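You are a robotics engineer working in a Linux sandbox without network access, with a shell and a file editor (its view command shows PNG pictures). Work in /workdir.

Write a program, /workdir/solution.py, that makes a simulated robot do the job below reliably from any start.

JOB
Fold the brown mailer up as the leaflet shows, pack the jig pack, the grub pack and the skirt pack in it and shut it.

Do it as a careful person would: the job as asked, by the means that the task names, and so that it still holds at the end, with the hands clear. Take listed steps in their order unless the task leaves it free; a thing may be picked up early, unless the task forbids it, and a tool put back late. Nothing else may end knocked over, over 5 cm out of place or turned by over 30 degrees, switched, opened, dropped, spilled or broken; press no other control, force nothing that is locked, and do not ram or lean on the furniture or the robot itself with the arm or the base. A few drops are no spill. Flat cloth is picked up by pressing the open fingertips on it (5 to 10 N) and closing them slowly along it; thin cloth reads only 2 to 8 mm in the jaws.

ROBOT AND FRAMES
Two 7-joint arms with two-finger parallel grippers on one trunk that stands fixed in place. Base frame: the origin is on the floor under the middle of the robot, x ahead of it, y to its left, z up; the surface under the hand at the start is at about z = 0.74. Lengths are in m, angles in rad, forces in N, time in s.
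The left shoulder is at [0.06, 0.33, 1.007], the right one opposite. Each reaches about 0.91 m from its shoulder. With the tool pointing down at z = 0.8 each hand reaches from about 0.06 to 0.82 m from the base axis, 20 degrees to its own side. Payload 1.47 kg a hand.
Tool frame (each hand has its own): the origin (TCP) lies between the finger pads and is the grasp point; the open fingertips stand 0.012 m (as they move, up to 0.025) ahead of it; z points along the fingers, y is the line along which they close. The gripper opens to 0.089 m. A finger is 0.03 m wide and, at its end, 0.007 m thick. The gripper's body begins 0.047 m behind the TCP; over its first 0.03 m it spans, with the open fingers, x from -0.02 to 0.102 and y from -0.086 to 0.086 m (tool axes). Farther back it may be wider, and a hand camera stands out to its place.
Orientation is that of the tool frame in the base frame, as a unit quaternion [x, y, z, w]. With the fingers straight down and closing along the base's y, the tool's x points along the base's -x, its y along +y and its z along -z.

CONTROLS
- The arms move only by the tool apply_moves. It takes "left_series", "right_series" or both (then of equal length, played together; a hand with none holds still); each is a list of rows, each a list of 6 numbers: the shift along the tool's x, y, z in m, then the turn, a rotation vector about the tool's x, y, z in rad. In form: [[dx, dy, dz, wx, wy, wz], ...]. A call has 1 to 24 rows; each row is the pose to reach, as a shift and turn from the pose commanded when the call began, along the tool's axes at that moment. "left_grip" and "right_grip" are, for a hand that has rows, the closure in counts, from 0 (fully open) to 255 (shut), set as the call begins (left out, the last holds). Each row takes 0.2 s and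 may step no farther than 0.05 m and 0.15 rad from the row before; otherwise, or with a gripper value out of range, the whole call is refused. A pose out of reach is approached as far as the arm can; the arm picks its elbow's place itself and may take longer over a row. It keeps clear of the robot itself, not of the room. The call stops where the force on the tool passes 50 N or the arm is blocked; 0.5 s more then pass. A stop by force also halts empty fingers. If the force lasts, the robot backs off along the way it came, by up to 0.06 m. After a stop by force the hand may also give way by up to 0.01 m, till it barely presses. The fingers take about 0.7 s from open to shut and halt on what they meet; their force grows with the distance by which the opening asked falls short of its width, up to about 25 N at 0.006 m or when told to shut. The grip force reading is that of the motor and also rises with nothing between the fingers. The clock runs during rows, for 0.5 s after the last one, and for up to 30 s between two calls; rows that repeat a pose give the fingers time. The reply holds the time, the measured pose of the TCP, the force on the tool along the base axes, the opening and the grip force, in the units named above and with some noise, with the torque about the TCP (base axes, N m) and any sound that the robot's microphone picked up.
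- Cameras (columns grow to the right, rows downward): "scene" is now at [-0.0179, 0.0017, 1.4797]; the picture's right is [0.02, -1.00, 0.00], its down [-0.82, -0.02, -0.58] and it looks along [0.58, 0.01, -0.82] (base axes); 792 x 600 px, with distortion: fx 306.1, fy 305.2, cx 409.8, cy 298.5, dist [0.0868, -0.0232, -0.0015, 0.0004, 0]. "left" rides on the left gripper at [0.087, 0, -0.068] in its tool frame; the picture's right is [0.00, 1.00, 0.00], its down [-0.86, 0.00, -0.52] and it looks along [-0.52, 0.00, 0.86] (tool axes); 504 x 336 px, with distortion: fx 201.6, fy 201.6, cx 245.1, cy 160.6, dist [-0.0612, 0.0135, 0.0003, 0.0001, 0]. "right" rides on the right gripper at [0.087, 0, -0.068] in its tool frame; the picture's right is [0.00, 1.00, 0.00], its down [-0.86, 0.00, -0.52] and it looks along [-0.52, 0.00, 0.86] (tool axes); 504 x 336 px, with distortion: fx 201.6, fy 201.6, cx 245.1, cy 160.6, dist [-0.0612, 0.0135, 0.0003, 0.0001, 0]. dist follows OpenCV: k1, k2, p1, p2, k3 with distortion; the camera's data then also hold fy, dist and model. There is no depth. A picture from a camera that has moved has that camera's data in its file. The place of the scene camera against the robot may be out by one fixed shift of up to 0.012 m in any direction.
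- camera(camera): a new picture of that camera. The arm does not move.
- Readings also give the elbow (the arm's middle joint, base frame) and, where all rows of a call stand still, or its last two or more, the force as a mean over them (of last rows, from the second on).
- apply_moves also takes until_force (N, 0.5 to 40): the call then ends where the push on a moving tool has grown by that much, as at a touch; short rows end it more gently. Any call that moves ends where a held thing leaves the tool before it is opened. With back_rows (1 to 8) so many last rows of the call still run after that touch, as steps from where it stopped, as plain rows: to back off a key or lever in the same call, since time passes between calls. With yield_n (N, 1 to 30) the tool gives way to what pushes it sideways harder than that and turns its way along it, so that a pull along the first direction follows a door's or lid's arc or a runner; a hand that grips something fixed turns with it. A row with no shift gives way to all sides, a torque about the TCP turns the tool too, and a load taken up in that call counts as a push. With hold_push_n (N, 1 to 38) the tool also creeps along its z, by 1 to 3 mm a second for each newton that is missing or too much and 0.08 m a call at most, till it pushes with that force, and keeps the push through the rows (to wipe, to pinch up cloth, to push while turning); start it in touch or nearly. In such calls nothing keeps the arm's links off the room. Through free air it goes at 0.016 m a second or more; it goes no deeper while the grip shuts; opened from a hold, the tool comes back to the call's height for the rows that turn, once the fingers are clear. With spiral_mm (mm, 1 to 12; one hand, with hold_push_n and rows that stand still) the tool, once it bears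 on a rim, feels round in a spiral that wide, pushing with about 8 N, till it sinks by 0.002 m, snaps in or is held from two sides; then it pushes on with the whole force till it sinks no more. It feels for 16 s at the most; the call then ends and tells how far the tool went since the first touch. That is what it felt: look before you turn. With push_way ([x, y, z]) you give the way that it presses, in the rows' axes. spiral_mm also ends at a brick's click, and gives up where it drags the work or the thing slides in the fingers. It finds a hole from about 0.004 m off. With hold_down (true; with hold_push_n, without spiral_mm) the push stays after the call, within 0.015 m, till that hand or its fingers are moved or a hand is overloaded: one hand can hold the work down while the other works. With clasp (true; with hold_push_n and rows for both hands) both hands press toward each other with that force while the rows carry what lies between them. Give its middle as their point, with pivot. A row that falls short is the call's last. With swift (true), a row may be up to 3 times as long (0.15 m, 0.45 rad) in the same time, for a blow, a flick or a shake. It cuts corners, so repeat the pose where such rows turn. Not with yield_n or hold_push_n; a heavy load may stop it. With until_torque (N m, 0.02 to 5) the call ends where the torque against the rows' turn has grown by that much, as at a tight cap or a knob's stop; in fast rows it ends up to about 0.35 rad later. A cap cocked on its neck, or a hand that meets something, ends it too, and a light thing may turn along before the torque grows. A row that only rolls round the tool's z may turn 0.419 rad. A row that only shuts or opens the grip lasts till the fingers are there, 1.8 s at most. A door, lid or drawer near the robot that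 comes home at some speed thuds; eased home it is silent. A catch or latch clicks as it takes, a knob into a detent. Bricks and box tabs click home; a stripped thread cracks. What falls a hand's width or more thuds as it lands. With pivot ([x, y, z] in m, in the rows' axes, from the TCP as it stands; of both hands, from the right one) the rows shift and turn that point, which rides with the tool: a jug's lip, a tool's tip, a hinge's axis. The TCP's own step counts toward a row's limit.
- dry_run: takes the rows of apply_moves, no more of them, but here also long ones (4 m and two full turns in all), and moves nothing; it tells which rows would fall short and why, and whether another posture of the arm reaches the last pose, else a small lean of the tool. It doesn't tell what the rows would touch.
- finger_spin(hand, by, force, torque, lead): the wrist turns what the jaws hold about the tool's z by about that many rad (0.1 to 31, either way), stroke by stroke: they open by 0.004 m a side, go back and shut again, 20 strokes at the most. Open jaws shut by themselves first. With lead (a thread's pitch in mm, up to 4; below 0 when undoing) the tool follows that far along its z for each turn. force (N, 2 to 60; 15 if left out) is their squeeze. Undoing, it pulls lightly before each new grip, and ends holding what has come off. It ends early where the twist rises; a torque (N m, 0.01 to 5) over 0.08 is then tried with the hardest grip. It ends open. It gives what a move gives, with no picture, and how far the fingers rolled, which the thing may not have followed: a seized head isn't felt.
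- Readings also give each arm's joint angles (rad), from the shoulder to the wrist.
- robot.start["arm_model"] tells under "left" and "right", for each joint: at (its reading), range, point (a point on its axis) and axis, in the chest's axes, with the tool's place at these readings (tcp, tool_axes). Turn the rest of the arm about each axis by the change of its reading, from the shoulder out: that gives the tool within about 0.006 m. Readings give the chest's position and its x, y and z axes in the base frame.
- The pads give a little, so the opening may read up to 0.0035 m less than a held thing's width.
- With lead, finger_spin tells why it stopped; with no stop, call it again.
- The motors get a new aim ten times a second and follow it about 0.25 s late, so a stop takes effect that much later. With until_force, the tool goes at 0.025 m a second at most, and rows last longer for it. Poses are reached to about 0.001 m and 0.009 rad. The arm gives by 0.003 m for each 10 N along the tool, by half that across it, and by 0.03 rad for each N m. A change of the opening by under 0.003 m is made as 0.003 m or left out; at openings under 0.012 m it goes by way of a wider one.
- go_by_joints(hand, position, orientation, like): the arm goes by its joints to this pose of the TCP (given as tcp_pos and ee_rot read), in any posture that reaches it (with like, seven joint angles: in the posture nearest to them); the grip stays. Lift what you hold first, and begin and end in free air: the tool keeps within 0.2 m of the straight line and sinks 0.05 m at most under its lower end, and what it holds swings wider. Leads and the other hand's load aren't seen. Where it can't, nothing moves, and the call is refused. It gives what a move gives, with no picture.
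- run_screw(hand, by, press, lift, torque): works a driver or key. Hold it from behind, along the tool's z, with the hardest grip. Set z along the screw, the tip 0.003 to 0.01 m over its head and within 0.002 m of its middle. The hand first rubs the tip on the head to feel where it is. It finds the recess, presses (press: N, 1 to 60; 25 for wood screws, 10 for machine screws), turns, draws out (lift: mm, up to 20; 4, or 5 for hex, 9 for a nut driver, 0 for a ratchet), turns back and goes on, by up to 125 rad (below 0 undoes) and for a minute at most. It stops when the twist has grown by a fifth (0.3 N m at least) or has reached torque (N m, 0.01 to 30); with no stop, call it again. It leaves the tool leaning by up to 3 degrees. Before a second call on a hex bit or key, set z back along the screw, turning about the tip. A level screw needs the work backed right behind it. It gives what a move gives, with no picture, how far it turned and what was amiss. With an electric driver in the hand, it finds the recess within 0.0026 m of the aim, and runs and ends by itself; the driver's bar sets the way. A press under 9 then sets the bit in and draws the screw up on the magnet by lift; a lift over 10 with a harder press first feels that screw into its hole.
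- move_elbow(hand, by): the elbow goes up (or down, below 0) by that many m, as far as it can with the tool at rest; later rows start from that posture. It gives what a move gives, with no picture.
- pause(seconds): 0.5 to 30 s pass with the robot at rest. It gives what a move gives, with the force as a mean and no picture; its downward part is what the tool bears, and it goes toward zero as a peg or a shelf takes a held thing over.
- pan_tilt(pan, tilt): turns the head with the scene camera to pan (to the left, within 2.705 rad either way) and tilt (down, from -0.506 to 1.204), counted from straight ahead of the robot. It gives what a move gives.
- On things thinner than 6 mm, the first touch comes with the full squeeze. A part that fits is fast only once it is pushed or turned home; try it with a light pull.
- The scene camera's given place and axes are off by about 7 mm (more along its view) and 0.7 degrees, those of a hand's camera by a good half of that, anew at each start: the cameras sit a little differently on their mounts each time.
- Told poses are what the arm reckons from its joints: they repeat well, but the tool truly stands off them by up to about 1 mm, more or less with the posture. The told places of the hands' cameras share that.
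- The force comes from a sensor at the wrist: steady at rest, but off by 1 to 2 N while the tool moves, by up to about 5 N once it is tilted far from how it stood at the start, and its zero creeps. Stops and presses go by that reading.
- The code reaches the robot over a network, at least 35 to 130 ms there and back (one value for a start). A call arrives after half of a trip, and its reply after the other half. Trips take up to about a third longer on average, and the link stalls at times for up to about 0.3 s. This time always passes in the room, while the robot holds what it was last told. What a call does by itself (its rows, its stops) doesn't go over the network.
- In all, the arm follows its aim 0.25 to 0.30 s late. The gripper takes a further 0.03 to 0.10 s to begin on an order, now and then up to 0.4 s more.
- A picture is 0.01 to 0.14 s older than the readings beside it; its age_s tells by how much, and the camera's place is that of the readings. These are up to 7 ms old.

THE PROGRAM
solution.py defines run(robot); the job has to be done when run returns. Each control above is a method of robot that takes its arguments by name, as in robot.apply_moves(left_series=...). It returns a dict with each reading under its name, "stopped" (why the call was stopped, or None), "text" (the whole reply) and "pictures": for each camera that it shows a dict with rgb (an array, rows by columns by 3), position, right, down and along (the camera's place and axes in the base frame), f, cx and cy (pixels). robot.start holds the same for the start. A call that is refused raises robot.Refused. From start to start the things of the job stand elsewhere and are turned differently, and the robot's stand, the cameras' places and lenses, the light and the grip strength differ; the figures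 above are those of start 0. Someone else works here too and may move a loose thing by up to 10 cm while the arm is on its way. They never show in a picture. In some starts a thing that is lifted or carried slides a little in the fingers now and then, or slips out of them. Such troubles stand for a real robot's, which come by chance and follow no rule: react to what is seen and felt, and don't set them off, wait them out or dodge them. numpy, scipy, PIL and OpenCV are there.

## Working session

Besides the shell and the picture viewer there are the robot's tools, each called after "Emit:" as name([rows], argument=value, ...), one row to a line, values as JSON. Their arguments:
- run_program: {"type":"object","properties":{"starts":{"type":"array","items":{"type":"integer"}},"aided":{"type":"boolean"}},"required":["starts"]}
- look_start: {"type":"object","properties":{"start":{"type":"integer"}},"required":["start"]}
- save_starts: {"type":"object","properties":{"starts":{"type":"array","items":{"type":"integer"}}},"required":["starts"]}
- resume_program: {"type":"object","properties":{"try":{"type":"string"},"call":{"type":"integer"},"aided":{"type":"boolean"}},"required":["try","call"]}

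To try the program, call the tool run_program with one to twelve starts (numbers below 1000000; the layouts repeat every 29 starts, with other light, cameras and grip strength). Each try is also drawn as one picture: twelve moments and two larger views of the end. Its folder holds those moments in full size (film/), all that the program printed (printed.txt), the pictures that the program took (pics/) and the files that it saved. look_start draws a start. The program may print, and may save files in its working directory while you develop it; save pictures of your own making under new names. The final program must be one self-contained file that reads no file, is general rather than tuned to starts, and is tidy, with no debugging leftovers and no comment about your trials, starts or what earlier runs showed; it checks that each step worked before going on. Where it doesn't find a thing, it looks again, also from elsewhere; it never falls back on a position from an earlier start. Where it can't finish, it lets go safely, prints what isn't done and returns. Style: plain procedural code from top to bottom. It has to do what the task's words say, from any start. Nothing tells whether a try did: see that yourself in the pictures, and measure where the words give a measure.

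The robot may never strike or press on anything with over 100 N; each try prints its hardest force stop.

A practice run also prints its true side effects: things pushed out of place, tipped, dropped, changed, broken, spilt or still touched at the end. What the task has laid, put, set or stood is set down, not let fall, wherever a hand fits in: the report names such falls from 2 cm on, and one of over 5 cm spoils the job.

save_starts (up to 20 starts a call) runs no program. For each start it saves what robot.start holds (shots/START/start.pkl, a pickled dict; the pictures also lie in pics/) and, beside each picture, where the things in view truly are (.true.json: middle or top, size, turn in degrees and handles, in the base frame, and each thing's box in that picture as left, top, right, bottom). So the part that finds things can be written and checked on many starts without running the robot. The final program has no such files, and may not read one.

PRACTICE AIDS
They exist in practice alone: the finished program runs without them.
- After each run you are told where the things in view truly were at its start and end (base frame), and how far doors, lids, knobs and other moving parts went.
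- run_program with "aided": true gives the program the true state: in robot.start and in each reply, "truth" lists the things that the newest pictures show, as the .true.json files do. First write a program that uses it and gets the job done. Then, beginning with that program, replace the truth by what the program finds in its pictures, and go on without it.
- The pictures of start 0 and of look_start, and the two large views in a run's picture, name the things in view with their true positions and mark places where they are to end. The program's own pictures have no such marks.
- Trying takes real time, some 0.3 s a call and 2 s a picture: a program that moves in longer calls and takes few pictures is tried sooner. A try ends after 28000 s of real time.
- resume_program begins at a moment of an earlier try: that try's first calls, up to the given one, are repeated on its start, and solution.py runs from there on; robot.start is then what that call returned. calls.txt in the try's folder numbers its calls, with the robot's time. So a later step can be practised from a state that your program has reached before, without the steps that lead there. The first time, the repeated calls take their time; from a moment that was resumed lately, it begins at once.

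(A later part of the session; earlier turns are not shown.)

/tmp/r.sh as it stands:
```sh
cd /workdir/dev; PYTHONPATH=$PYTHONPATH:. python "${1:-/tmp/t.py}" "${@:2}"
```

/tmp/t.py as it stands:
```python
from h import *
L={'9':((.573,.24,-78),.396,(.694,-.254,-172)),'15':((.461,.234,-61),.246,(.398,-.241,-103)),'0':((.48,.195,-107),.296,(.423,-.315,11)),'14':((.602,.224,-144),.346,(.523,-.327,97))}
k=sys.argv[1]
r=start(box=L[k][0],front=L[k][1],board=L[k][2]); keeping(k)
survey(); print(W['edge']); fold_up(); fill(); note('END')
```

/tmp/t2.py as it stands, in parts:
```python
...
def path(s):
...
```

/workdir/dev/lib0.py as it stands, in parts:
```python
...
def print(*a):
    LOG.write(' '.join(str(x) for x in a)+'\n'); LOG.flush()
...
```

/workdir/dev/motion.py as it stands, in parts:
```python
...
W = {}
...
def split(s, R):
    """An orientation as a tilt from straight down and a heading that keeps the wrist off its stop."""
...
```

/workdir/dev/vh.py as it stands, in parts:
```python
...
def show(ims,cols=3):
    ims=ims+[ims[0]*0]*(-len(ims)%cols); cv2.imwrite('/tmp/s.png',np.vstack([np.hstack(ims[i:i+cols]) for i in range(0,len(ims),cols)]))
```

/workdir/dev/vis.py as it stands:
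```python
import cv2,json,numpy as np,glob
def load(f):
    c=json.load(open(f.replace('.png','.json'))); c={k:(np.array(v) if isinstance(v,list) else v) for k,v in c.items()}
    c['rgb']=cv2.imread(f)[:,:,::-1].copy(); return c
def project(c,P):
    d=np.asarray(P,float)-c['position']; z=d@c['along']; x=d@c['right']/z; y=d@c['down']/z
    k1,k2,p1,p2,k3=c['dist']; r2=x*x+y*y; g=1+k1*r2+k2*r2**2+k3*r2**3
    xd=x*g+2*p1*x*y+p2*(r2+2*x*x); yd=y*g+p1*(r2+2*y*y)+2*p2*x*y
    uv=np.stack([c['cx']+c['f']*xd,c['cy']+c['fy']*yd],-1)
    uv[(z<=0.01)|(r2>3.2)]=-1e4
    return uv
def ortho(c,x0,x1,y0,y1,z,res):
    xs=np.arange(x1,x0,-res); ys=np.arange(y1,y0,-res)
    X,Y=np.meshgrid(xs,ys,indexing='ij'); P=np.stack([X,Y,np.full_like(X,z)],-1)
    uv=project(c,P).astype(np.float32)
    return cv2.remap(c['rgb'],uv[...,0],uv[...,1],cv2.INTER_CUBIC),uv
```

```bash
cd /workdir/runs; for s in 2; do echo "=== $s"; grep -n -B6 -A12 TROUBLE 049_start$s/log.txt | cut -c1-200; awk '/DONE fold the right ears/{f=1} f' 049_start$s/log.txt | cut -c1-220; done; grep -c ELBOW 049*/log.txt
```

```text
=== 2
12- 49.6 #37 unmoved [0. 0. 0.] elbowL[0.21 0.34 1.26] elbowR[ 0.25 -0.24  1.22]
13- 55.3 #41 touch {1: array([0.    , 0.    , 0.0011]), -1: array([ 0.    ,  0.    , -0.0008])} 
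14- 60.6 #43 slid [0.3 0.1 2.4] [ 1.1 -1.4  6.2] {1: 1, -1: 1} bro(0.469,0.153,0.742,4,0)
15- 68.2 #51 fit 617 588 0.0 bro(0.468,0.153,0.742,4,0) elbowL[0.08 0.33 1.3 ] elbowR[ 0.12 -0.3   1.3 ]
16- 68.2 #51 seen [-0.3, -0.3, -0.4]  
17- 72.5 #56 unmoved [0. 0. 0.] 
18: 85.2 #66 TROUBLE the mailer could not be pressed down elbowL[0.22 0.34 1.26] elbowR[ 0.25 -0.21  1.2 ]
19- 96.7 #77 fit 625 593 0.0 elbowL[0.08 0.33 1.3 ] elbowR[ 0.12 -0.3   1.3 ]
20- 96.7 #77 seen [-0.1, -0.3, -0.4]  
21- 96.7 #77 NOT DONE fold the front wall 
22-100.8 #82 unmoved [0. 0. 0.] 
23-106.5 #86 touch {1: array([0.   , 0.   , 0.001]), -1: array([ 0.    ,  0.    , -0.0004])} elbowL[0.22 0.34 1.26] elbowR[ 0.25 -0.21  1.2 ]
24-110.2 #88 slid [0.14 0.01 0.28] [ 0.6 -1.3  3.9] {1: 1, -1: 1} bro(0.452,0.179,0.742,1,0)
25-117.7 #96 fit 602 574 0.0 elbowL[0.08 0.33 1.3 ] elbowR[ 0.12 -0.3   1.3 ]
26-117.7 #96 seen [-0.5, 0.1, -0.4]  
27-121.6 #101 unmoved [0. 0. 0.] 
28-135.0 #107 front 25 [-2.2  0.2 -1.4] bro(0.453,0.179,0.742,1,0) FW=24 elbowR[ 0.04 -0.16  1.25]
29-138.8 #108 overbend 135.5 [-3.2 -1.1  1.8] bro(0.454,0.179,0.741,1,0) FW=134 elbowR[ 0.17 -0.2   1.25]
30-140.1 #109 overbend 138.0 [-2.  -2.2  6. ] RFE=-3 FW=136 LFE=-3
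411.0 #280 DONE fold the right ears in 
417.2 #285 unmoved [0. 0. 0.] 
421.0 #287 gripped [-0.18 -0.05  0.29] 0.0029 bro(0.458,0.249,0.742,0,0) FW=82
425.7 #290 carried [1.  0.7 4.1] 0.0029 bro(0.46,0.229,0.741,28,0) FW=90
426.7 #294 fit 400 372 0.001 bro(0.46,0.229,0.742,28,0)
426.7 #294 seen [-0.7, 0.6, -0.3]  
431.5 #296 rolled [1.  0.  0.1] bro(0.459,0.23,0.764,28,9) FW=83 LOW=5
433.7 #297 under [ 0.  -1.  -0.8] bro(0.458,0.23,0.763,28,9) ROW=-2 elbowR[ 0.3  -0.29  1.18]
435.9 #298 level [ 0.2 -1.1 -1.6] [-0.7  0.7  4.8] bro(0.46,0.229,0.741,28,0) FW=90 LOW=1 ROW=10 RWT=5 RIW=4
439.1 #299 wall up [ 0.27  0.55 -0.83] bro(0.461,0.23,0.742,28,0) ROW=86 RBE=88 elbowR[ 0.16 -0.21  1.26]
440.6 #300 wall free [ 0.  -0.1 -0.7] bro(0.46,0.23,0.741,28,0) ROW=39 RWT=1 RIW=1
451.5 #309 unmoved [0. 0. 0.] bro(0.459,0.23,0.741,28,0) FW=84 RBE=86
455.4 #311 lid gripped [ 0.06 -0.15  0.09] 0.0029 bro(0.459,0.23,0.742,28,0) lid=0
458.2 #312 lid upright [ 0.1 -0.   1.1] bro(0.457,0.228,0.742,28,0) BW=89 lid=2
460.4 #317 fit 546 481 0.003 
460.4 #317 seen [-0.7, 1.3, -0.4]  
   ELBOW #318 [0.282, -0.344, 1.2048]
467.4 #319 wall up [ 0.4 -0.2 -1.8] err [-0.4 -0.2  0.7] 0.2 0.0695 bro(0.456,0.229,0.742,28,0) ROW=84 RWT=4 RBE=89 RIW=3
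470.7 #320 over [ 0.2 -0.6  2.2] err [-0.5  0.8  0.6] 0.4 0.0699 bro(0.456,0.231,0.741,27,0) ROW=90 RWT=88 RBE=90 RIW=20
472.3 #321 down 30 [-0.5  1.4  1.4] err [-0.6  0.6  0.8] 0.5 0.0517 bro(0.458,0.23,0.741,28,0) BW=90 RWT=92 RIW=24 lid=1 TF=0
473.5 #322 down 45 [-2.   1.3  1.6] err [-0.3  0.2  0.9] 0.2 0.0448 bro(0.459,0.23,0.741,28,0) FW=85 RWT=95 RIW=34
474.9 #323 down 60 [-0.8  2.   1.9] err [0.1 0.5 1.7] 0.3 0.0372 bro(0.46,0.23,0.741,28,0) LLW=-0 RWT=98 RIW=46
476.4 #324 down 68 [-1.   2.3  1. ] err [-0.1  0.4  0.2] 0.3 0.0372 RIW=56
478.2 #325 squeeze [-1.6  2.9  2.8] err [ 0.4 -0.3  2.1] 0.3 0.0097 FW=84 BW=91 RWT=70 RIW=110
480.3 #327 closed [-0.7  2.1 -0.8] err [-0.4  0.5 -0.2] 0.3 0.0104 bro(0.459,0.23,0.742,28,0) lid=0
481.9 #328 press [-2.   1.5  4.5] err [0.1 0.8 2.7] 0.2 0.0104 bro(0.46,0.231,0.741,28,0)
483.3 #329 press [-3.2  0.5  9.4] err [0.1 0.8 6.3] 0.3 0.0104 
484.6 #330 press [-5.8 -1.8 15.7] err [ 0.2  1.  10. ] 0.3 0.0104 
486.0 #331 press [-7.7 -3.8 21.6] err [ 0.9  1.6 13.8] 0.5 0.0104 
487.4 #332 press [-8.4 -5.  27.3] err [ 1.1  1.7 17.7] 0.5 0.0104 RIW=109
488.7 #333 press [-10.9  -7.7  33.7] err [ 1.3  1.9 21.6] 0.7 0.0108 bro(0.461,0.231,0.741,28,0)
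491.1 #334 unloaded [-0.6  2.  -1.5] err [-0.  -0.4 -0.7] 0.1 0.0104 bro(0.46,0.229,0.743,28,1)
492.5 #335 opened [-0.2  2.1 -0.6] err [-0.2 -0.1  0.3] 0.3 0.0308 bro(0.459,0.229,0.742,28,0) ROW=89 RWT=71 RIW=98
493.7 #336 side bro(0.458,0.229,0.742,28,0) RFE=86 ROW=51 RWT=51 RBE=87 RIW=61
507.7 #346 fit 540 477 0.003 bro(0.458,0.23,0.741,28,0) BW=84 RBE=86 lid=1
507.7 #346 seen [-0.9, 0.6, -0.4] TF 4/-0 RWT 62/51 RIW 100/61 
507.7 #346 NOT DONE fold the right side wall 
513.4 #351 unmoved [0. 0. 0.] elbowL[-0.13  0.42  1.22]
517.2 #353 gripped [-0.29 -0.41  0.53] 0.0029 bro(0.458,0.23,0.742,28,0) FW=81 BW=82 elbowL[0.05 0.51 1.24]
521.9 #356 carried [-0.6  0.6  4.9] 0.0029 bro(0.461,0.229,0.741,28,0) FW=90 BW=78
522.9 #360 fit 383 349 0.001 bro(0.461,0.23,0.741,28,0)
522.9 #360 seen [-1.1, -0.3, -0.0] RIW 100/61 
531.9 #369 unmoved [0. 0. 0.] bro(0.46,0.23,0.741,28,0) FW=84
535.6 #371 lid gripped [ 0.02 -0.04  0.  ] 0.0032 bro(0.459,0.23,0.742,28,0)
538.4 #372 lid upright [ 0.28 -0.06  0.  ] bro(0.458,0.229,0.742,28,0) BW=89
540.6 #377 fit 524 429 0.003 
540.6 #377 seen [0.3, -0.5, 0.4] RIW 99/61 
547.7 #379 wall up [ 0.2  0.5 -1.6] err [-0.1 -0.1  0.3] 0.2 0.0705 RBE=86
550.9 #380 over [-2.5  2.1  5.6] err [-2.3  3.8  4.1] 0.8 0.0716 bro(0.458,0.23,0.741,28,0) RFE=97 ROW=75 RWT=43 RBE=89 RIW=71
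552.5 #381 down 30 [-0.3  3.4  3.7] err [-1.1  3.9  4.5] 0.8 0.054 bro(0.46,0.229,0.741,29,0) RFE=117 FW=89 ROW=88 BW=90 RWT=26 RBE=90 RIW=89
554.2 #382 down 45 [-6.6  1.9 13.1] err [-3.4  6.9 10.3] 1.2 0.0507 bro(0.46,0.229,0.741,28,0) RFE=120 FW=91 ROW=90 RWT=19 RBE=93 RIW=98
555.5 #383 down 60 [-10.7  -0.6  23.1] err [-4.8  9.3 18.3] 2.7 0.0492 bro(0.46,0.23,0.741,29,0) RFE=118 RWT=14 RBE=108 RIW=104
557.1 #384 down 68 [-16.4  -5.7  42.2] err [-3.  10.  30.6] 2.9 0.0485 bro(0.462,0.23,0.741,29,0) RFE=114 RWT=13 RBE=107 RIW=107
   NOTE #385 stopped : stopped in row 6 (right hand): the held thing left the tool; the commanded pose is now the measured one
   NOTE #385 stopped in row 6 (right hand) : the held thing left the tool; the commanded pose is now the measured one
560.1 #386 squeeze [-0.8  3.4 -0.7] err [-1.3 -0.1 -0.3] 0.2 0.0097 bro(0.46,0.229,0.742,28,0) RFE=90 FW=86 RWT=69 RBE=90 RIW=111 RLW=-0
562.2 #388 closed [-0.9  3.2 -0.8] err [0.1 0.5 0.5] 0.2 0.0112 bro(0.461,0.228,0.742,29,0) FW=84 RIW=109
563.8 #389 press [-1.1  3.2  5.1] err [0.7 1.9 4.6] 0.6 0.0108 bro(0.461,0.229,0.741,29,0)
565.2 #390 press [-1.7  2.7  8.7] err [0.8 1.5 6.9] 0.7 0.0108 
566.5 #391 press [-3.8  1.  13.6] err [ 0.9  1.6 10.5] 0.7 0.0108 
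567.9 #392 press [-6.5 -1.2 20.1] err [ 0.8  1.6 14.2] 0.6 0.0108 
569.3 #393 press [-9.  -3.4 26.6] err [ 1.   1.8 18. ] 0.7 0.0108 bro(0.461,0.23,0.742,29,0)
570.6 #394 press [-10.2  -3.8  32.3] err [ 1.4  2.3 21.9] 0.8 0.0108 
573.0 #395 unloaded [-0.3  3.3 -2.7] err [-0.3 -0.4 -1.2] 0.2 0.0108 bro(0.461,0.227,0.743,28,1) lid=0
574.4 #396 opened [-0.5  2.1 -0.9] err [-0.3  0.1  0.1] 0.5 0.0308 bro(0.46,0.23,0.742,28,0) ROW=89 RWT=67 RIW=103
575.7 #397 side bro(0.457,0.227,0.742,28,0) RFE=88 ROW=51 RWT=43 RBE=86 RIW=66 lid=3
588.4 #407 fit 532 453 0.002 bro(0.457,0.227,0.741,29,0) BW=84 lid=1 elbowL[0.08 0.34 1.3 ]
588.4 #407 seen [-0.6, 0.8, -0.4] TF 4/-0 RWT 68/43 RIW 101/66 
588.4 #407 NOT DONE fold the right side wall 
real 1445 s
049_start0/log.txt:2
049_start11/log.txt:0
049_start14/log.txt:5
049_start15/log.txt:0
049_start18/log.txt:0
049_start2/log.txt:1
049_start5/log.txt:0
049_start9/log.txt:1
```

```bash
cd /workdir/runs; for s in 0 5 9 11 14 15 18; do echo "=== $s"; awk '/DONE fold the right ears/{f=1} /DONE fold the left side/{f=0} f' 049_start$s/log.txt | grep -E "squeeze|press|rise|unloaded|opened|side|NOTE|TROUBLE|lid upright|seen|closed" | grep -v "stops so far"| cut -c1-170; done > /tmp/o.txt; wc /tmp/o.txt; awk '/=== 0/{f=1} /=== 9/{f=0} /=== 11/{f=1} /=== 14/{f=0} f' /tmp/o.txt
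```

```text
  155  1737 10915 /tmp/o.txt
=== 0
314.1 #201 seen [1.0, 0.9, -0.2]  
347.4 #219 lid upright [ 0.2 -0.   3.4] bro(0.458,0.228,0.742,28,0) BW=88 lid=2 elbowL[0.07 0.36 1.3 ]
348.5 #223 seen [1.2, 1.2, -0.5]  
367.0 #231 squeeze [-1.2  0.3  5.2] err [ 1.  -0.8  3.5] 0.2 0.0096 bro(0.461,0.23,0.741,28,0) RIW=109 RWT=71 BW=90 lid=1
369.4 #233 closed [-0.3 -0.2  0.9] err [ 0.  -0.3 -0.5] 0.1 0.0104 bro(0.46,0.23,0.741,28,0) RIW=100 RWT=79
   NOTE #234 heard : click, click
371.0 #234 press [-2.  -1.5  5.4] err [ 0.2 -0.2  3.3] 0.1 0.0104 RIW=98 RWT=81 FW=88
372.5 #235 unloaded [-0.39 -0.09 -0.34] err [ 0.2 -0.  -0.5] 0.1 0.0104 bro(0.46,0.23,0.742,28,0)
373.9 #236 opened [-0.25 -0.34  0.06] err [ 0.2 -0.1 -0.4] 0.1 0.0304 
375.2 #237 side bro(0.46,0.23,0.741,28,0)
388.1 #247 seen [0.9, 0.6, -0.3] RFE 84/90 
388.1 #247 DONE fold the right side wall 
406.8 #262 seen [2.1, -0.3, 0.5]  
435.4 #276 squeeze [-0.3 -0.6  9.4] err [1.  0.4 3.4] 0.4 0.0096 bro(0.459,0.149,0.741,0,0) LWT=71 LIW=109
437.7 #278 closed [0.36 0.66 0.57] err [-0.1  0.   0.1] 0.2 0.0104 bro(0.459,0.149,0.742,0,0) LWT=80 LIW=100
   NOTE #279 heard : click, click
439.4 #279 press [-1.  -1.1  9.9] err [ 0.4 -0.2  2.5] 0.3 0.0104 bro(0.459,0.149,0.741,0,0) LWT=81 LIW=98
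441.0 #280 unloaded [0.18 0.48 0.16] err [ 0.2  0.1 -0.4] 0.2 0.0104 bro(0.459,0.149,0.742,0,0)
442.4 #281 opened [0.19 0.06 0.38] err [ 0.2  0.1 -0.3] 0.2 0.0304 bro(0.458,0.149,0.742,0,0)
445.1 #282 side bro(0.458,0.15,0.742,0,0)
462.5 #292 seen [1.8, 0.3, 0.2] LWT 73/81 
=== 5
309.1 #201 seen [-0.1, 1.2, -0.3]  
343.2 #219 lid upright [ 0.3 -0.7  1.3] bro(0.429,0.23,0.742,28,0) BW=89 TF=0
345.5 #224 seen [-1.7, -0.3, -0.2]  
363.6 #232 squeeze [-0.5 -1.   4.7] err [ 1.4 -0.9  3.2] 0.2 0.0092 bro(0.432,0.231,0.741,28,0) RIW=110 RWT=71 BW=91 FW=84
366.0 #234 closed [ 0.7 -0.9 -0.6] err [ 0.2 -0.3 -0.3] 0.3 0.0104 bro(0.431,0.231,0.742,28,0) RIW=100 RWT=79
   NOTE #235 heard : click, click
367.6 #235 press [-0.2 -2.4  4.1] err [ 0.4 -0.2  2.7] 0.3 0.0108 bro(0.431,0.231,0.741,28,0) RIW=99 RWT=80 FW=88 lid=0
369.0 #236 unloaded [ 0.6 -1.1 -1.8] err [ 0.4 -0.5 -0.4] 0.2 0.0104 bro(0.431,0.231,0.742,28,0)
370.4 #237 opened [ 0.3 -0.3 -1.1] err [ 0.3 -0.   0. ] 0.2 0.0304 
371.7 #238 side bro(0.431,0.231,0.741,28,0)
384.3 #248 seen [-0.5, 0.0, -0.3] RFE 84/90 
384.3 #248 DONE fold the right side wall 
402.1 #263 seen [0.1, -0.1, 0.1]  
431.6 #277 squeeze [-1.3 -6.1  7.5] err [ 1.1 -3.9  2.4] 1.4 0.0204 LIW=87 LWT=81
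433.4 #278 rise [-0.5  0.3 -2.4] err [ 1.1 -0.1 -0.4] 0.2 0.0097 bro(0.432,0.149,0.742,0,0) LIW=110 LWT=71
436.2 #280 closed [-0.16 -0.54 -0.12] err [ 0.1 -0.7  0.1] 0.2 0.0104 bro(0.432,0.149,0.741,0,0) LIW=100 LWT=79
   NOTE #281 heard : click, click
437.8 #281 press [-1.9 -0.5 10. ] err [ 0.4 -0.7  2.4] 0.2 0.0104 LIW=98 LWT=81
439.3 #282 unloaded [-0.44  0.07  0.21] err [-0.  -0.5  0.3] 0.2 0.0104 bro(0.432,0.149,0.742,0,0)
441.5 #283 opened [-0.35 -0.02  0.1 ] err [0.1 0.3 0.1] 0.2 0.0304 bro(0.431,0.149,0.742,0,0)
443.5 #284 side bro(0.431,0.149,0.741,0,0)
460.6 #294 seen [-0.5, -0.5, -0.1] LBE 80/90 LWT 75/81 
=== 11
360.4 #236 seen [0.6, 0.8, -0.3]  
395.9 #254 lid upright [ 0.2 -0.4  3.1] bro(0.43,0.231,0.741,28,0) BW=89 lid=2
397.0 #258 seen [-0.1, -0.9, -0.3]  
416.2 #266 squeeze [-0.6  1.7  5.3] err [0.3 1.2 3. ] 0.5 0.0093 bro(0.432,0.231,0.741,28,0) RIW=109 RWT=71 FW=84 BW=90 lid=1 TF=-0
418.5 #268 closed [ 0.1  1.5 -0.2] err [0.1 0.1 0.3] 0.3 0.0102 bro(0.432,0.231,0.742,28,0) RIW=100 RWT=79
   NOTE #269 heard : click, click
420.2 #269 press [-0.9  1.6  4.3] err [-0.1  0.6  2.5] 0.4 0.0102 bro(0.432,0.231,0.741,28,0) RIW=97 RWT=83 FW=88
421.6 #270 unloaded [-0.2  1.6 -1. ] err [ 0.2 -0.2 -0.6] 0.3 0.0102 bro(0.432,0.23,0.742,28,0)
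423.1 #271 opened [ 0.37  0.54 -0.52] err [ 0.1 -0.3 -0.5] 0.3 0.0304 bro(0.431,0.23,0.742,28,0)
424.3 #272 side 
438.1 #282 seen [0.9, 0.6, -0.3] RFE 84/90 
438.1 #282 DONE fold the right side wall 
455.9 #296 seen [0.4, -0.4, -0.5]  
   NOTE #310 stopped : stopped in row 6 (left hand): the force on the tool passed its limit at 50 N (the readings are from after the stop); the commanded pose is now the 
   NOTE #310 stopped in row 6 (left hand) : the force on the tool passed its limit at 50 N (the readings are from after the stop); the commanded pose is now the measured 
486.1 #310 TROUBLE stopped in row 6 (left hand): the force on the tool passed its limit at 50 N (the readings are from after the stop); the commanded pose is now the meas
   NOTE #311 heard : click, click
505.7 #321 seen [1.1, 0.9, -0.3] LBE 81/90 LOW 138/90 LWT 5/80 LIW 2/99 
```

```bash
cd /workdir/runs; awk '/DONE fold the right side/{f=1} f' 049_start11/log.txt | grep -v "stops so far"| cut -c1-200; awk '/=== 9/{f=1} /=== 11/{f=0} /=== 14/{f=1} f' /tmp/o.txt | grep -vE "seen|unloaded|opened|upright|side"; grep -h -B3 TROUBLE 049_start{9,11,14}/log.txt | head -40 | cut -c1-200
```

```text
438.1 #282 DONE fold the right side wall 
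445.5 #287 unmoved [0. 0. 0.] 
449.9 #289 gripped [-0.2  0.   0.4] 0.0029 bro(0.432,0.232,0.743,28,2)
454.7 #292 carried [0.3 0.4 2.2] 0.0029 bro(0.432,0.15,0.742,0,0) FW=90
455.9 #296 fit 491 432 0.004 bro(0.432,0.15,0.741,0,0)
455.9 #296 seen [0.4, -0.4, -0.5]  
459.9 #298 rolled [0.7 0.  1.7] bro(0.433,0.148,0.753,0,6)
462.2 #299 under [-0.26 -0.59  0.23] bro(0.432,0.149,0.753,0,6)
463.6 #300 level [-0.04  0.2  -0.26] [-0.2 -0.5  3.8] bro(0.433,0.149,0.742,0,0) LIW=4 LWT=5 LOW=9
466.9 #301 wall up [-0.09  0.19  0.31] bro(0.433,0.149,0.742,-1,0) LIW=6 LBE=89 LWT=6 LOW=85
468.6 #302 wall free [ 0.  -0.7  0.2] bro(0.433,0.15,0.742,0,0) LIW=1 LWT=1 LOW=39
473.7 #304 wall up [-0.27  0.07  0.16] err [-0.4 -0.5  0.1] 0.2 0.0694 bro(0.433,0.149,0.741,0,0) LIW=3 LWT=4 LOW=84
477.0 #305 over [-0.8 -0.1  2.5] err [-0.1 -0.7  0.4] 0.3 0.0701 bro(0.434,0.149,0.742,-1,0) LIW=10 LWT=98 LOW=90
478.6 #306 down 30 [-0.3 -0.   2.9] err [ 0.1 -0.5  0.5] 0.4 0.0512 bro(0.434,0.149,0.741,-1,0) LIW=19
481.1 #307 down 45 [-0.8 -0.9  2.8] err [-0.  -0.5  0.3] 0.3 0.0445 bro(0.433,0.15,0.741,-1,0) LIW=33 elbowL[0.05 0.23 1.29]
482.6 #308 down 60 [-0.4 -2.1  1.3] err [ 0.1 -0.3  0.2] 0.4 0.0381 bro(0.433,0.15,0.742,0,0) LIW=48
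484.2 #309 down 68 [-0.4 -1.5  1.5] err [ 0.4 -0.6  0.3] 0.2 0.0352 bro(0.433,0.15,0.741,0,0) LIW=58
   NOTE #310 stopped : stopped in row 6 (left hand): the force on the tool passed its limit at 50 N (the readings are from after the stop); the commanded pose is now the measured one
   NOTE #310 stopped in row 6 (left hand) : the force on the tool passed its limit at 50 N (the readings are from after the stop); the commanded pose is now the measured one
486.1 #310 TROUBLE stopped in row 6 (left hand): the force on the tool passed its limit at 50 N (the readings are from after the stop); the commanded pose is now the measured one bro(0.433,0.15,0.742,
   NOTE #311 heard : click, click
505.7 #321 fit 844 734 0.007 bro(0.433,0.15,0.741,0,0) LIW=99 LWT=80
505.7 #321 seen [1.1, 0.9, -0.3] LBE 81/90 LOW 138/90 LWT 5/80 LIW 2/99 
505.7 #321 NOT DONE fold the left side wall 
512.6 #326 unmoved [0. 0. 0.] 
516.8 #328 gripped [-0.22  0.01  0.46] 0.0029 bro(0.435,0.15,0.745,0,3)
521.6 #331 carried [-0.2  0.6  2.7] 0.0029 bro(0.433,0.15,0.742,0,0)
522.7 #335 fit 488 430 0.004 bro(0.433,0.149,0.742,0,0)
522.7 #335 seen [0.4, 0.9, -1.0] LFE 82/90 LOW 138/90 LWT 5/80 LIW 2/99 
529.4 #337 wall up [-0.3  -0.38  0.33] err [-0.  -0.4  0.1] 0.1 0.0701 bro(0.433,0.148,0.741,0,0)
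532.7 #338 over [-0.33 -0.17  0.54] err [ 0.1 -0.4 -0.1] 0.2 0.0701 bro(0.433,0.148,0.742,0,0)
534.3 #339 down 30 [-0.29 -0.28  0.49] err [ 0.3 -0.8  0.3] 0.3 0.0512 bro(0.433,0.148,0.741,0,0)
536.1 #340 down 45 [ 0.43 -0.33  0.51] err [ 0.7 -0.4  1.3] 0.6 0.0442 bro(0.433,0.148,0.742,0,0)
538.4 #341 down 60 [-0.13 -0.31  0.29] err [0.2 0.4 0.4] 0.2 0.0371 bro(0.433,0.148,0.741,0,0)
540.1 #342 down 68 [-0.02 -0.42  0.28] err [-0.1  0.3 -0. ] 0.2 0.0371 
541.9 #343 squeeze [ 0.7 -3.1  3.7] err [ 0.5 -1.1  1.4] 0.2 0.0096 bro(0.433,0.149,0.742,-1,0)
544.2 #345 closed [-0.5 -1.8 -0.1] err [ 0.1 -1.2  0.2] 0.2 0.0096 LWT=82
545.9 #346 press [-0.5 -2.5  7.3] err [ 0.8 -1.1  2.6] 0.2 0.0096 bro(0.433,0.149,0.741,-1,0) LIW=96 LWT=84
547.3 #347 press [-2.  -2.4 15.7] err [ 0.8 -1.1  6.1] 0.3 0.0096 LIW=95 LWT=85
548.7 #348 press [-4.4 -1.4 26.2] err [ 0.9 -1.1  9.4] 0.4 0.0096 LIW=90 LWT=91
550.2 #349 press [-6.   0.2 34.1] err [ 1.  -1.2 13. ] 0.5 0.0096 LIW=86 LWT=94
552.2 #350 unloaded [-0.2 -1.5 -1.9] err [-0.3 -0.6 -0.7] 0.2 0.0096 bro(0.433,0.15,0.743,0,1)
553.7 #351 opened [-0.12 -0.37 -0.13] err [-0.3  0.5  0.3] 0.2 0.0304 bro(0.433,0.148,0.742,0,0) LWT=93
555.6 #352 side bro(0.432,0.148,0.742,0,0)
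572.5 #362 fit 890 786 0.006 bro(0.432,0.147,0.741,0,0)
572.5 #362 seen [1.1, 0.8, -0.5] LWT 73/93 LIW 99/86 
572.5 #362 DONE fold the left side wall 
578.5 #365 pack seen [ 0.3196 -0.2229  0.76  ] 73.2 elbowR[-0.08 -0.26  1.26]
582.1 #367 pack gripped 0.0461 [0.29 0.04 0.4 ] jig(0.319,-0.223,0.76,-107,0)
588.0 #370 pack over 0.0461 [ 0.4  0.2 -0.8] jig(-0.021,0.026,0.154,-1,16) elbowR[ 0.2  -0.26  1.26]
589.1 #374 unmoved [0. 0. 0.] 
593.0 #375 pack down 0.0461 [ 0.7  0.2 -0.9] jig(0.01,0.056,0.018,-1,16)
597.6 #379 pack None jig(0.01,0.058,0.011,-1,0)
611.4 #388 fit 862 769 0.005 
611.4 #388 seen [1.1, 0.9, -0.5] LWT 83/93 LIW 97/86 
611.4 #388 NOT DONE pack the jig pack 
628.8 #404 TROUBLE the jig pack was not found 
639.3 #412 fit 868 768 0.005 
639.3 #412 seen [1.0, 0.9, -0.5] LWT 83/93 LIW 97/86 
639.3 #412 NOT DONE pack the jig pack 
real 1628 s
=== 9
421.2 #275 squeeze [-2.2  1.6  4.5] err [0.2 1.3 3.1] 0.2 0.0097 bro(0.499,0.231,0.741,28,0) RIW=110 RWT=70 BW=91 LLW=0 lid=0
423.4 #277 closed [-0.85  0.81  0.26] err [-0.3  0.4 -0.2] 0.2 0.0105 bro(0.498,0.23,0.742,28,0) RIW=101 RWT=79
   NOTE #278 heard : click, click
425.0 #278 press [-2.1 -0.5  4.4] err [0.2 0.3 2.2] 0.2 0.0105 bro(0.498,0.23,0.741,28,0) FW=88 RIW=98 RWT=83
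489.6 #319 squeeze [-0.5  0.1  8.1] err [1.4 1.6 3.6] 0.3 0.0094 bro(0.503,0.15,0.742,0,0) LFE=90 LWT=70 LIW=110
   NOTE #321 heard : click, click
491.9 #321 closed [0.7 1.1 0.8] err [ 0.7  0.9 -0.2] 0.3 0.0109 bro(0.502,0.15,0.741,0,0) LWT=80 LIW=99
493.5 #322 press [-2.   2.3 10.2] err [0.6 0.6 2.8] 0.3 0.0109 bro(0.503,0.149,0.741,0,0)
=== 14
393.5 #254 squeeze [-0.3  1.5  4.2] err [0.5 0.6 3.4] 0.4 0.0097 bro(0.46,0.232,0.742,28,0) FW=85 RWT=70 RIW=110 BW=91
395.8 #256 closed [-0.3  1.9 -0.7] err [0.  0.2 0.2] 0.3 0.0104 bro(0.46,0.232,0.741,28,0) RWT=78 RIW=101 lid=0
   NOTE #257 heard : click, click
397.4 #257 press [-2.1  0.1  5. ] err [-0.1  0.4  2.7] 0.3 0.0104 FW=88 RWT=82 RIW=98
459.5 #298 squeeze [-1.6 -0.3  7.2] err [ 1.2 -1.6  4.6] 0.5 0.0176 bro(0.46,0.15,0.741,0,0) LFE=90 LWT=76 LIW=95
461.3 #299 rise [1.5 2.2 2.7] err [0.9 0.6 1.1] 0.4 0.0092 bro(0.46,0.149,0.741,0,0) LWT=70 LIW=110
464.4 #301 closed [ 0.72  0.75 -0.27] err [0.7 1.5 2.1] 0.4 0.0097 bro(0.459,0.15,0.742,0,0) LWT=79 LIW=101
   NOTE #302 heard : click, click
466.0 #302 press [1.  3.5 3.4] err [1.3 0.3 2.1] 0.4 0.0099 LWT=83 LIW=97
=== 15
379.5 #250 squeeze [-2.2 -0.5  5.6] err [0.8 0.3 2.9] 0.2 0.0096 bro(0.432,0.232,0.741,28,0) BW=91 FW=85 lid=0 RIW=109 RWT=71
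381.7 #252 closed [-0.62  0.04  0.16] err [ 0.6  0.7 -0.4] 0.1 0.0104 bro(0.431,0.232,0.742,28,0) RIW=100 RWT=79
   NOTE #253 heard : click, click
383.3 #253 press [-1.7 -0.6  4.8] err [0.5 1.1 2.2] 0.1 0.0104 bro(0.431,0.232,0.741,28,0) FW=88 RIW=98 RWT=82
447.8 #295 squeeze [-1.5 -4.7  9.1] err [ 1.  -2.6  2.8] 1.1 0.0192 bro(0.432,0.151,0.741,0,0) LOW=89 LWT=79 LIW=90
449.6 #296 rise [ 0.5  2.2 -1.7] err [ 0.4  0.7 -0.2] 0.3 0.0092 bro(0.431,0.15,0.742,0,0) LWT=70 LIW=110
451.8 #298 closed [-0.09  0.9   0.77] err [-0.4  0.1  0.2] 0.2 0.0104 bro(0.431,0.15,0.741,0,0) LWT=79 LIW=100
   NOTE #299 heard : click, click
453.4 #299 press [-1.9  0.1  9.2] err [-0.5  0.2  2.7] 0.3 0.0104 LWT=81 LIW=98
=== 18
383.9 #253 squeeze [-0.9 -1.   7. ] err [ 0.7 -0.2  3.9] 0.2 0.0091 bro(0.459,0.231,0.741,28,0) RIW=110 FW=85 RWT=70 BW=91 lid=0
386.2 #255 closed [ 0.55 -0.18  0.5 ] err [ 0.4 -0.2 -0.2] 0.3 0.0103 bro(0.459,0.231,0.742,28,0) RIW=100 RWT=79
   NOTE #256 heard : click, click
387.8 #256 press [-1.1 -2.2  5.5] err [0.  0.  3.1] 0.3 0.0103 bro(0.459,0.231,0.741,27,0) RIW=99 FW=88 RWT=81
449.7 #297 squeeze [-0.6  0.   9. ] err [ 1.3 -1.4  4.5] 1.1 0.018 bro(0.459,0.149,0.741,0,0) LOW=89 LWT=77 LIW=94
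451.5 #298 rise [1.2 4.  4.3] err [0.7 1.7 0.5] 0.2 0.0096 bro(0.459,0.149,0.742,0,0) LOW=90 LWT=71 LIW=109
453.7 #300 closed [0.4 1.9 1. ] err [0.2 1.7 0. ] 0.3 0.0108 bro(0.459,0.15,0.742,0,0) LWT=80 LIW=100
   NOTE #301 heard : click, click
455.3 #301 press [-3.2  3.  11.9] err [0.3 1.4 2.8] 0.2 0.0108 bro(0.459,0.149,0.741,0,0) LWT=81 LIW=98
512.8 #335 seen [0.6, -0.4, -0.5] LFE 84/90 LWT 75/81 
512.8 #335 DONE fold the left side wall 
   REFUSED go_by_joints it found no way there; nothing moved
512.8 #335 TROUBLE it found no way there; nothing moved 
--
   NOTE #310 stopped : stopped in row 6 (left hand): the force on the tool passed its limit at 50 N (the readings are from after the stop); the commanded pose is now the measured one
   NOTE #310 stops so far : 1, the hardest at 50 N
   NOTE #310 stopped in row 6 (left hand) : the force on the tool passed its limit at 50 N (the readings are from after the stop); the commanded pose is now the measured one
486.1 #310 TROUBLE stopped in row 6 (left hand): the force on the tool passed its limit at 50 N (the readings are from after the stop); the commanded pose is now the measured one bro(0.433,0.15,0.742,
--
   NOTE #398 stops so far : 1, the hardest at 50 N
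   NOTE #401 stops so far : 1, the hardest at 50 N
   NOTE #402 stops so far : 1, the hardest at 50 N
628.8 #404 TROUBLE the jig pack was not found 
--
   NOTE #319 stopped : stopped in row 5 (right hand): the arm was blocked (forearm on something outside); the commanded pose is now the measured one
   NOTE #319 stops so far : 1
   NOTE #319 stopped in row 5 (right hand) : the arm was blocked (forearm on something outside); the commanded pose is now the measured one
497.7 #319 TROUBLE stopped in row 5 (right hand): the arm was blocked (forearm on something outside); the commanded pose is now the measured one elbowR[ 0.16 -0.36  1.29]
--
   NOTE #336 stopped : stopped in row 5 (right hand): the arm was blocked (forearm on something outside); the commanded pose is now the measured one
   NOTE #336 stops so far : 2
   NOTE #336 stopped in row 5 (right hand) : the arm was blocked (forearm on something outside); the commanded pose is now the measured one
521.4 #336 TROUBLE stopped in row 5 (right hand): the arm was blocked (forearm on something outside); the commanded pose is now the measured one 
```

```bash
cd /workdir/runs; show(){ awk -v a=$2 -v b=$3 '$1>=a && $1<=b && $2!="camera" {printf "%s %s R:",$1,substr($2,1,5); for(i=16;i<=28;i++) printf " %s",$i; print ""}' 049_start$1/joints.txt; }; show 0 288 316; echo; show 14 312 323; echo; show 11 360 380; echo; show 5 296 316; sed -n 296,303p 049_start0/calls.txt | cut -c1-200
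```

```text
288 go_by R: 0.476 0.047 0.028 1.738 0.197 1.318 1.728 0.118 -0.298 1.297 0.480 -0.050 1.060
289 pause R: 0.473 0.045 0.030 1.740 0.195 1.318 1.730 0.118 -0.299 1.297 0.480 -0.050 1.060
293 go_by R: -0.555 -0.469 0.723 2.096 0.305 1.414 -2.292 -0.004 -0.249 1.286 0.419 -0.200 1.060
294 pause R: -0.553 -0.469 0.721 2.096 0.305 1.414 -2.292 -0.004 -0.249 1.286 0.419 -0.200 1.060
297 go_by R: -0.602 -0.265 0.691 2.416 0.126 0.843 -2.517 0.048 -0.281 1.300 0.469 -0.297 0.923
298 pause R: -0.600 -0.267 0.691 2.419 0.127 0.841 -2.517 0.047 -0.281 1.300 0.469 -0.297 0.922
300 apply R: -0.618 0.169 0.679 2.527 -0.447 0.424 -2.056 0.152 -0.355 1.289 0.470 -0.298 0.782
301 apply R: -0.618 0.169 0.679 2.527 -0.447 0.426 -2.058 0.152 -0.355 1.289 0.470 -0.298 0.782
302 apply R: -0.644 -0.271 0.730 2.414 0.141 0.843 -2.520 0.048 -0.278 1.300 0.470 -0.298 0.922
303 go_by R: -0.532 -0.106 1.049 2.246 -0.030 0.920 -1.827 0.079 -0.288 1.301 0.453 -0.123 0.922
304 apply R: 0.052 0.599 1.019 1.799 -0.627 0.777 -1.812 0.245 -0.276 1.234 0.427 0.169 0.915
305 pause R: 0.051 0.597 1.021 1.799 -0.625 0.777 -1.813 0.245 -0.276 1.234 0.427 0.169 0.915
309 apply R: 0.286 0.899 0.752 1.644 -0.833 0.609 -1.731 0.293 -0.224 1.159 0.457 0.199 0.779
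310 apply R: 0.286 0.899 0.752 1.646 -0.833 0.611 -1.731 0.293 -0.224 1.159 0.457 0.199 0.779
311 apply R: 0.061 0.588 1.005 1.803 -0.611 0.770 -1.822 0.243 -0.274 1.235 0.427 0.169 0.915
312 pause R: 0.061 0.588 1.005 1.801 -0.611 0.770 -1.822 0.243 -0.274 1.235 0.427 0.169 0.915
314 apply R: -0.623 -0.138 1.129 2.253 0.016 0.909 -1.866 0.073 -0.281 1.300 0.453 -0.123 0.922
315 apply R: -1.278 -0.565 1.433 1.756 0.712 1.511 0.782 0.066 -0.170 1.258 0.476 -0.061 1.049
316 apply R: -1.370 -0.637 1.436 1.681 0.819 1.618 1.307 0.077 -0.154 1.247 0.480 -0.051 1.060

312 pause R: 0.475 0.047 0.028 1.740 0.197 1.319 1.728 0.118 -0.299 1.297 0.480 -0.050 1.060
316 go_by R: -0.806 -0.019 1.000 2.187 -0.117 0.991 -1.316 0.108 -0.316 1.300 0.501 -0.265 0.922
317 pause R: -0.805 -0.017 0.995 2.185 -0.117 0.991 -1.316 0.108 -0.316 1.300 0.501 -0.266 0.922
319 apply R: -0.658 0.220 0.855 2.260 -0.408 0.799 -1.194 0.162 -0.358 1.285 0.505 -0.269 0.837
320 apply R: -0.660 0.220 0.857 2.262 -0.408 0.799 -1.194 0.161 -0.358 1.285 0.505 -0.269 0.837
321 apply R: -0.696 0.040 0.911 2.194 -0.188 0.956 -1.349 0.120 -0.326 1.298 0.505 -0.260 0.906
322 apply R: -0.579 0.115 1.141 1.735 0.086 1.311 1.820 0.132 -0.320 1.296 0.481 -0.050 1.060
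323 go_by R: -0.579 0.113 1.143 1.737 0.086 1.311 1.815 0.132 -0.320 1.296 0.480 -0.050 1.060

363 go_by R: -0.237 -0.663 0.658 2.634 0.316 1.150 -1.129 -0.076 -0.264 1.264 0.323 -0.214 0.923
364 pause R: -0.237 -0.661 0.656 2.634 0.316 1.150 -1.127 -0.076 -0.264 1.264 0.323 -0.214 0.923
366 apply R: -0.421 -0.243 0.958 2.819 0.218 0.565 -0.953 0.040 -0.274 1.299 0.323 -0.213 0.782
367 apply R: -0.419 -0.243 0.960 2.817 0.218 0.565 -0.949 0.040 -0.274 1.299 0.323 -0.212 0.782
368 apply R: -0.239 -0.663 0.663 2.634 0.318 1.152 -1.119 -0.076 -0.264 1.263 0.322 -0.213 0.921
369 go_by R: -0.148 -0.178 0.695 2.335 0.000 0.916 -1.805 0.053 -0.295 1.303 0.423 -0.124 0.922
370 apply R: 0.204 0.428 0.831 1.899 -0.405 0.674 -1.892 0.203 -0.261 1.259 0.400 0.168 0.915
371 pause R: 0.202 0.426 0.831 1.899 -0.405 0.675 -1.892 0.203 -0.261 1.259 0.401 0.167 0.915
375 apply R: 0.426 0.771 0.578 1.751 -0.649 0.490 -1.766 0.263 -0.207 1.187 0.431 0.198 0.779
376 apply R: 0.426 0.771 0.578 1.751 -0.649 0.490 -1.766 0.263 -0.207 1.187 0.431 0.198 0.779
377 apply R: 0.197 0.429 0.836 1.899 -0.414 0.675 -1.887 0.203 -0.262 1.259 0.401 0.167 0.915
378 pause R: 0.199 0.431 0.838 1.895 -0.412 0.677 -1.888 0.204 -0.261 1.258 0.401 0.168 0.915
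380 apply R: -0.176 -0.190 0.723 2.340 0.009 0.915 -1.810 0.050 -0.293 1.302 0.423 -0.125 0.923

296 pause R: -0.562 -0.466 0.728 2.091 0.305 1.417 -2.292 -0.003 -0.249 1.286 0.421 -0.200 1.060
299 go_by R: 0.433 0.365 -0.344 1.712 0.031 1.168 -0.866 0.204 -0.283 1.263 0.600 -0.275 0.921
300 pause R: 0.433 0.361 -0.344 1.714 0.031 1.166 -0.867 0.204 -0.283 1.264 0.600 -0.275 0.922
302 apply R: 0.384 0.569 -0.288 1.836 0.087 0.841 -0.885 0.251 -0.269 1.227 0.602 -0.277 0.782
303 apply R: 0.382 0.567 -0.288 1.836 0.087 0.841 -0.887 0.251 -0.269 1.227 0.602 -0.278 0.782
304 apply R: 0.422 0.367 -0.340 1.707 0.031 1.169 -0.873 0.205 -0.284 1.263 0.602 -0.278 0.922
305 go_by R: -0.166 -0.182 0.717 2.335 0.002 0.918 -1.806 0.052 -0.294 1.302 0.422 -0.123 0.922
306 apply R: 0.227 0.422 0.812 1.895 -0.393 0.677 -1.899 0.201 -0.258 1.259 0.398 0.170 0.915
307 pause R: 0.227 0.422 0.812 1.895 -0.391 0.679 -1.899 0.200 -0.259 1.260 0.398 0.169 0.915
311 apply R: 0.442 0.764 0.565 1.752 -0.634 0.492 -1.773 0.260 -0.204 1.188 0.428 0.199 0.780
312 apply R: 0.442 0.764 0.565 1.752 -0.634 0.492 -1.773 0.260 -0.204 1.188 0.428 0.199 0.780
313 apply R: 0.218 0.424 0.820 1.895 -0.400 0.679 -1.894 0.201 -0.259 1.259 0.398 0.169 0.915
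314 pause R: 0.218 0.426 0.820 1.894 -0.400 0.681 -1.894 0.202 -0.259 1.259 0.398 0.170 0.915
316 apply R: -0.152 -0.183 0.703 2.339 0.002 0.909 -1.808 0.051 -0.294 1.302 0.423 -0.122 0.922
296 470.0 s camera
297 471.6 s go_by_joints
298 472.7 s pause
299 472.8 s camera
300 474.7 s apply_moves
301 476.6 s apply_moves
302 478.4 s apply_moves
303 480.2 s go_by_joints
```

```bash
cd /workdir/runs; python - <<'E'
import cv2,numpy as np,glob
ims=[]
for s,c in ((0,313),(5,315),(11,379),(15,None),(18,None)):
    if c is None:
        c=[int(l.split('#')[1].split()[0]) for l in open(f'049_start{s}/log.txt') if 'pack None' in l][0]
    f=glob.glob(f'049_start{s}/pics/{c:03d}_right.png'); print(f)
    ims.append(cv2.imread(f[0]))
ims.append(ims[0]*0)
cv2.imwrite('/tmp/s.png',np.vstack([np.hstack(ims[:3]),np.hstack(ims[3:])]))
E
```

```text
[]Traceback (most recent call last):
  File "<stdin>", line 7, in <module>
IndexError: list index out of range
```

View /tmp/s.png

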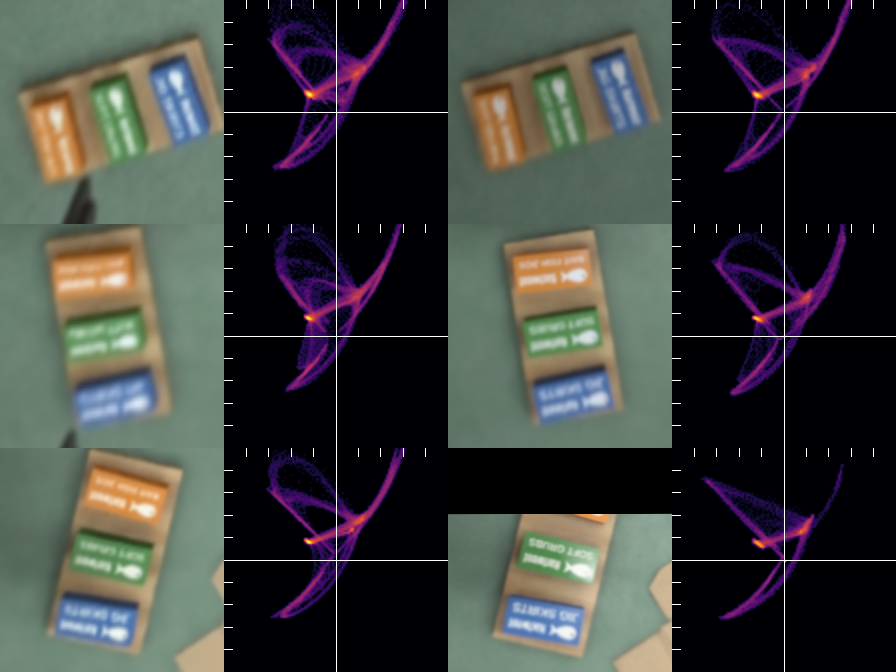

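```bash
cd /workdir/runs; ls 049_start0/pics | grep png | tail -32 | tr '\n' ' '; ls 049_start0/pics | wc -l; grep -c camera 049_start0/calls.txt; ls 049_start5/pics | grep png | tail -12 | tr '\n' ' '
```

```text
276_left.png 277_right.png 280_scene.png 281_left.png 282_right.png 290_scene.png 291_left.png 292_right.png 322_scene.png 323_left.png 324_right.png 327_scene.png 328_right.png 331_right.png 338_scene.png 339_left.png 340_right.png 345_right.png 352_scene.png 353_left.png 354_right.png 357_scene.png 358_right.png 361_scene.png 362_right.png 365_scene.png 366_right.png 369_scene.png 370_right.png 376_scene.png 377_left.png 378_right.png 202
98
324_right.png 327_scene.png 328_right.png 331_right.png 338_scene.png 339_left.png 340_right.png 345_right.png 352_scene.png 353_left.png 354_right.png 357_right.png 
```

```bash
cd /workdir/dev; cat >> vh.py <<'E'
def pics(run):
    """call number -> picture file"""
    calls=[int(l.split()[0]) for l in open(f'/workdir/runs/{run}/calls.txt') if l.split()[-1]=='camera']
    fs=sorted(f for f in glob.glob(f'/workdir/runs/{run}/pics/*.png') if not os.path.basename(f).startswith('000'))
    assert len(fs)==len(calls),(len(fs),len(calls))
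    return dict(zip(calls,fs))
def arrays(x):
    if isinstance(x,tuple) and len(x)==2 and isinstance(x[0],str) and x[0]=='ARR': return np.array(x[1])
    if isinstance(x,dict): return {k:arrays(v) for k,v in x.items()}
    if isinstance(x,(list,tuple)): return type(x)(arrays(v) for v in x)
    return x
def state(run,call):
    W.update(arrays(eval([l for l in open(f'/workdir/runs/{run}/state.txt') if int(l.split()[0])<=call][-1].split(' ',1)[1])))
def calls_of(run,text): return [int(l.split('#')[1].split()[0]) for l in open(f'/workdir/runs/{run}/log.txt') if text in l]
def note(*a): pass
def seen(): pass
E
cat > /tmp/v.py <<'E'
from vh import *
ims=[]
for s in (0,5,11,15,18):
    run=f'049_start{s}'; c=calls_of(run,'pack None')[0]; P=pics(run); print(P[c]); ims.append(cv2.imread(P[c]))
show(ims)
E
/tmp/r.sh /tmp/v.py
```

```text
/workdir/runs/049_start0/pics/345_right.png
/workdir/runs/049_start5/pics/345_right.png
/workdir/runs/049_start11/pics/411_right.png
/workdir/runs/049_start15/pics/362_right.png
/workdir/runs/049_start18/pics/363_right.png
```

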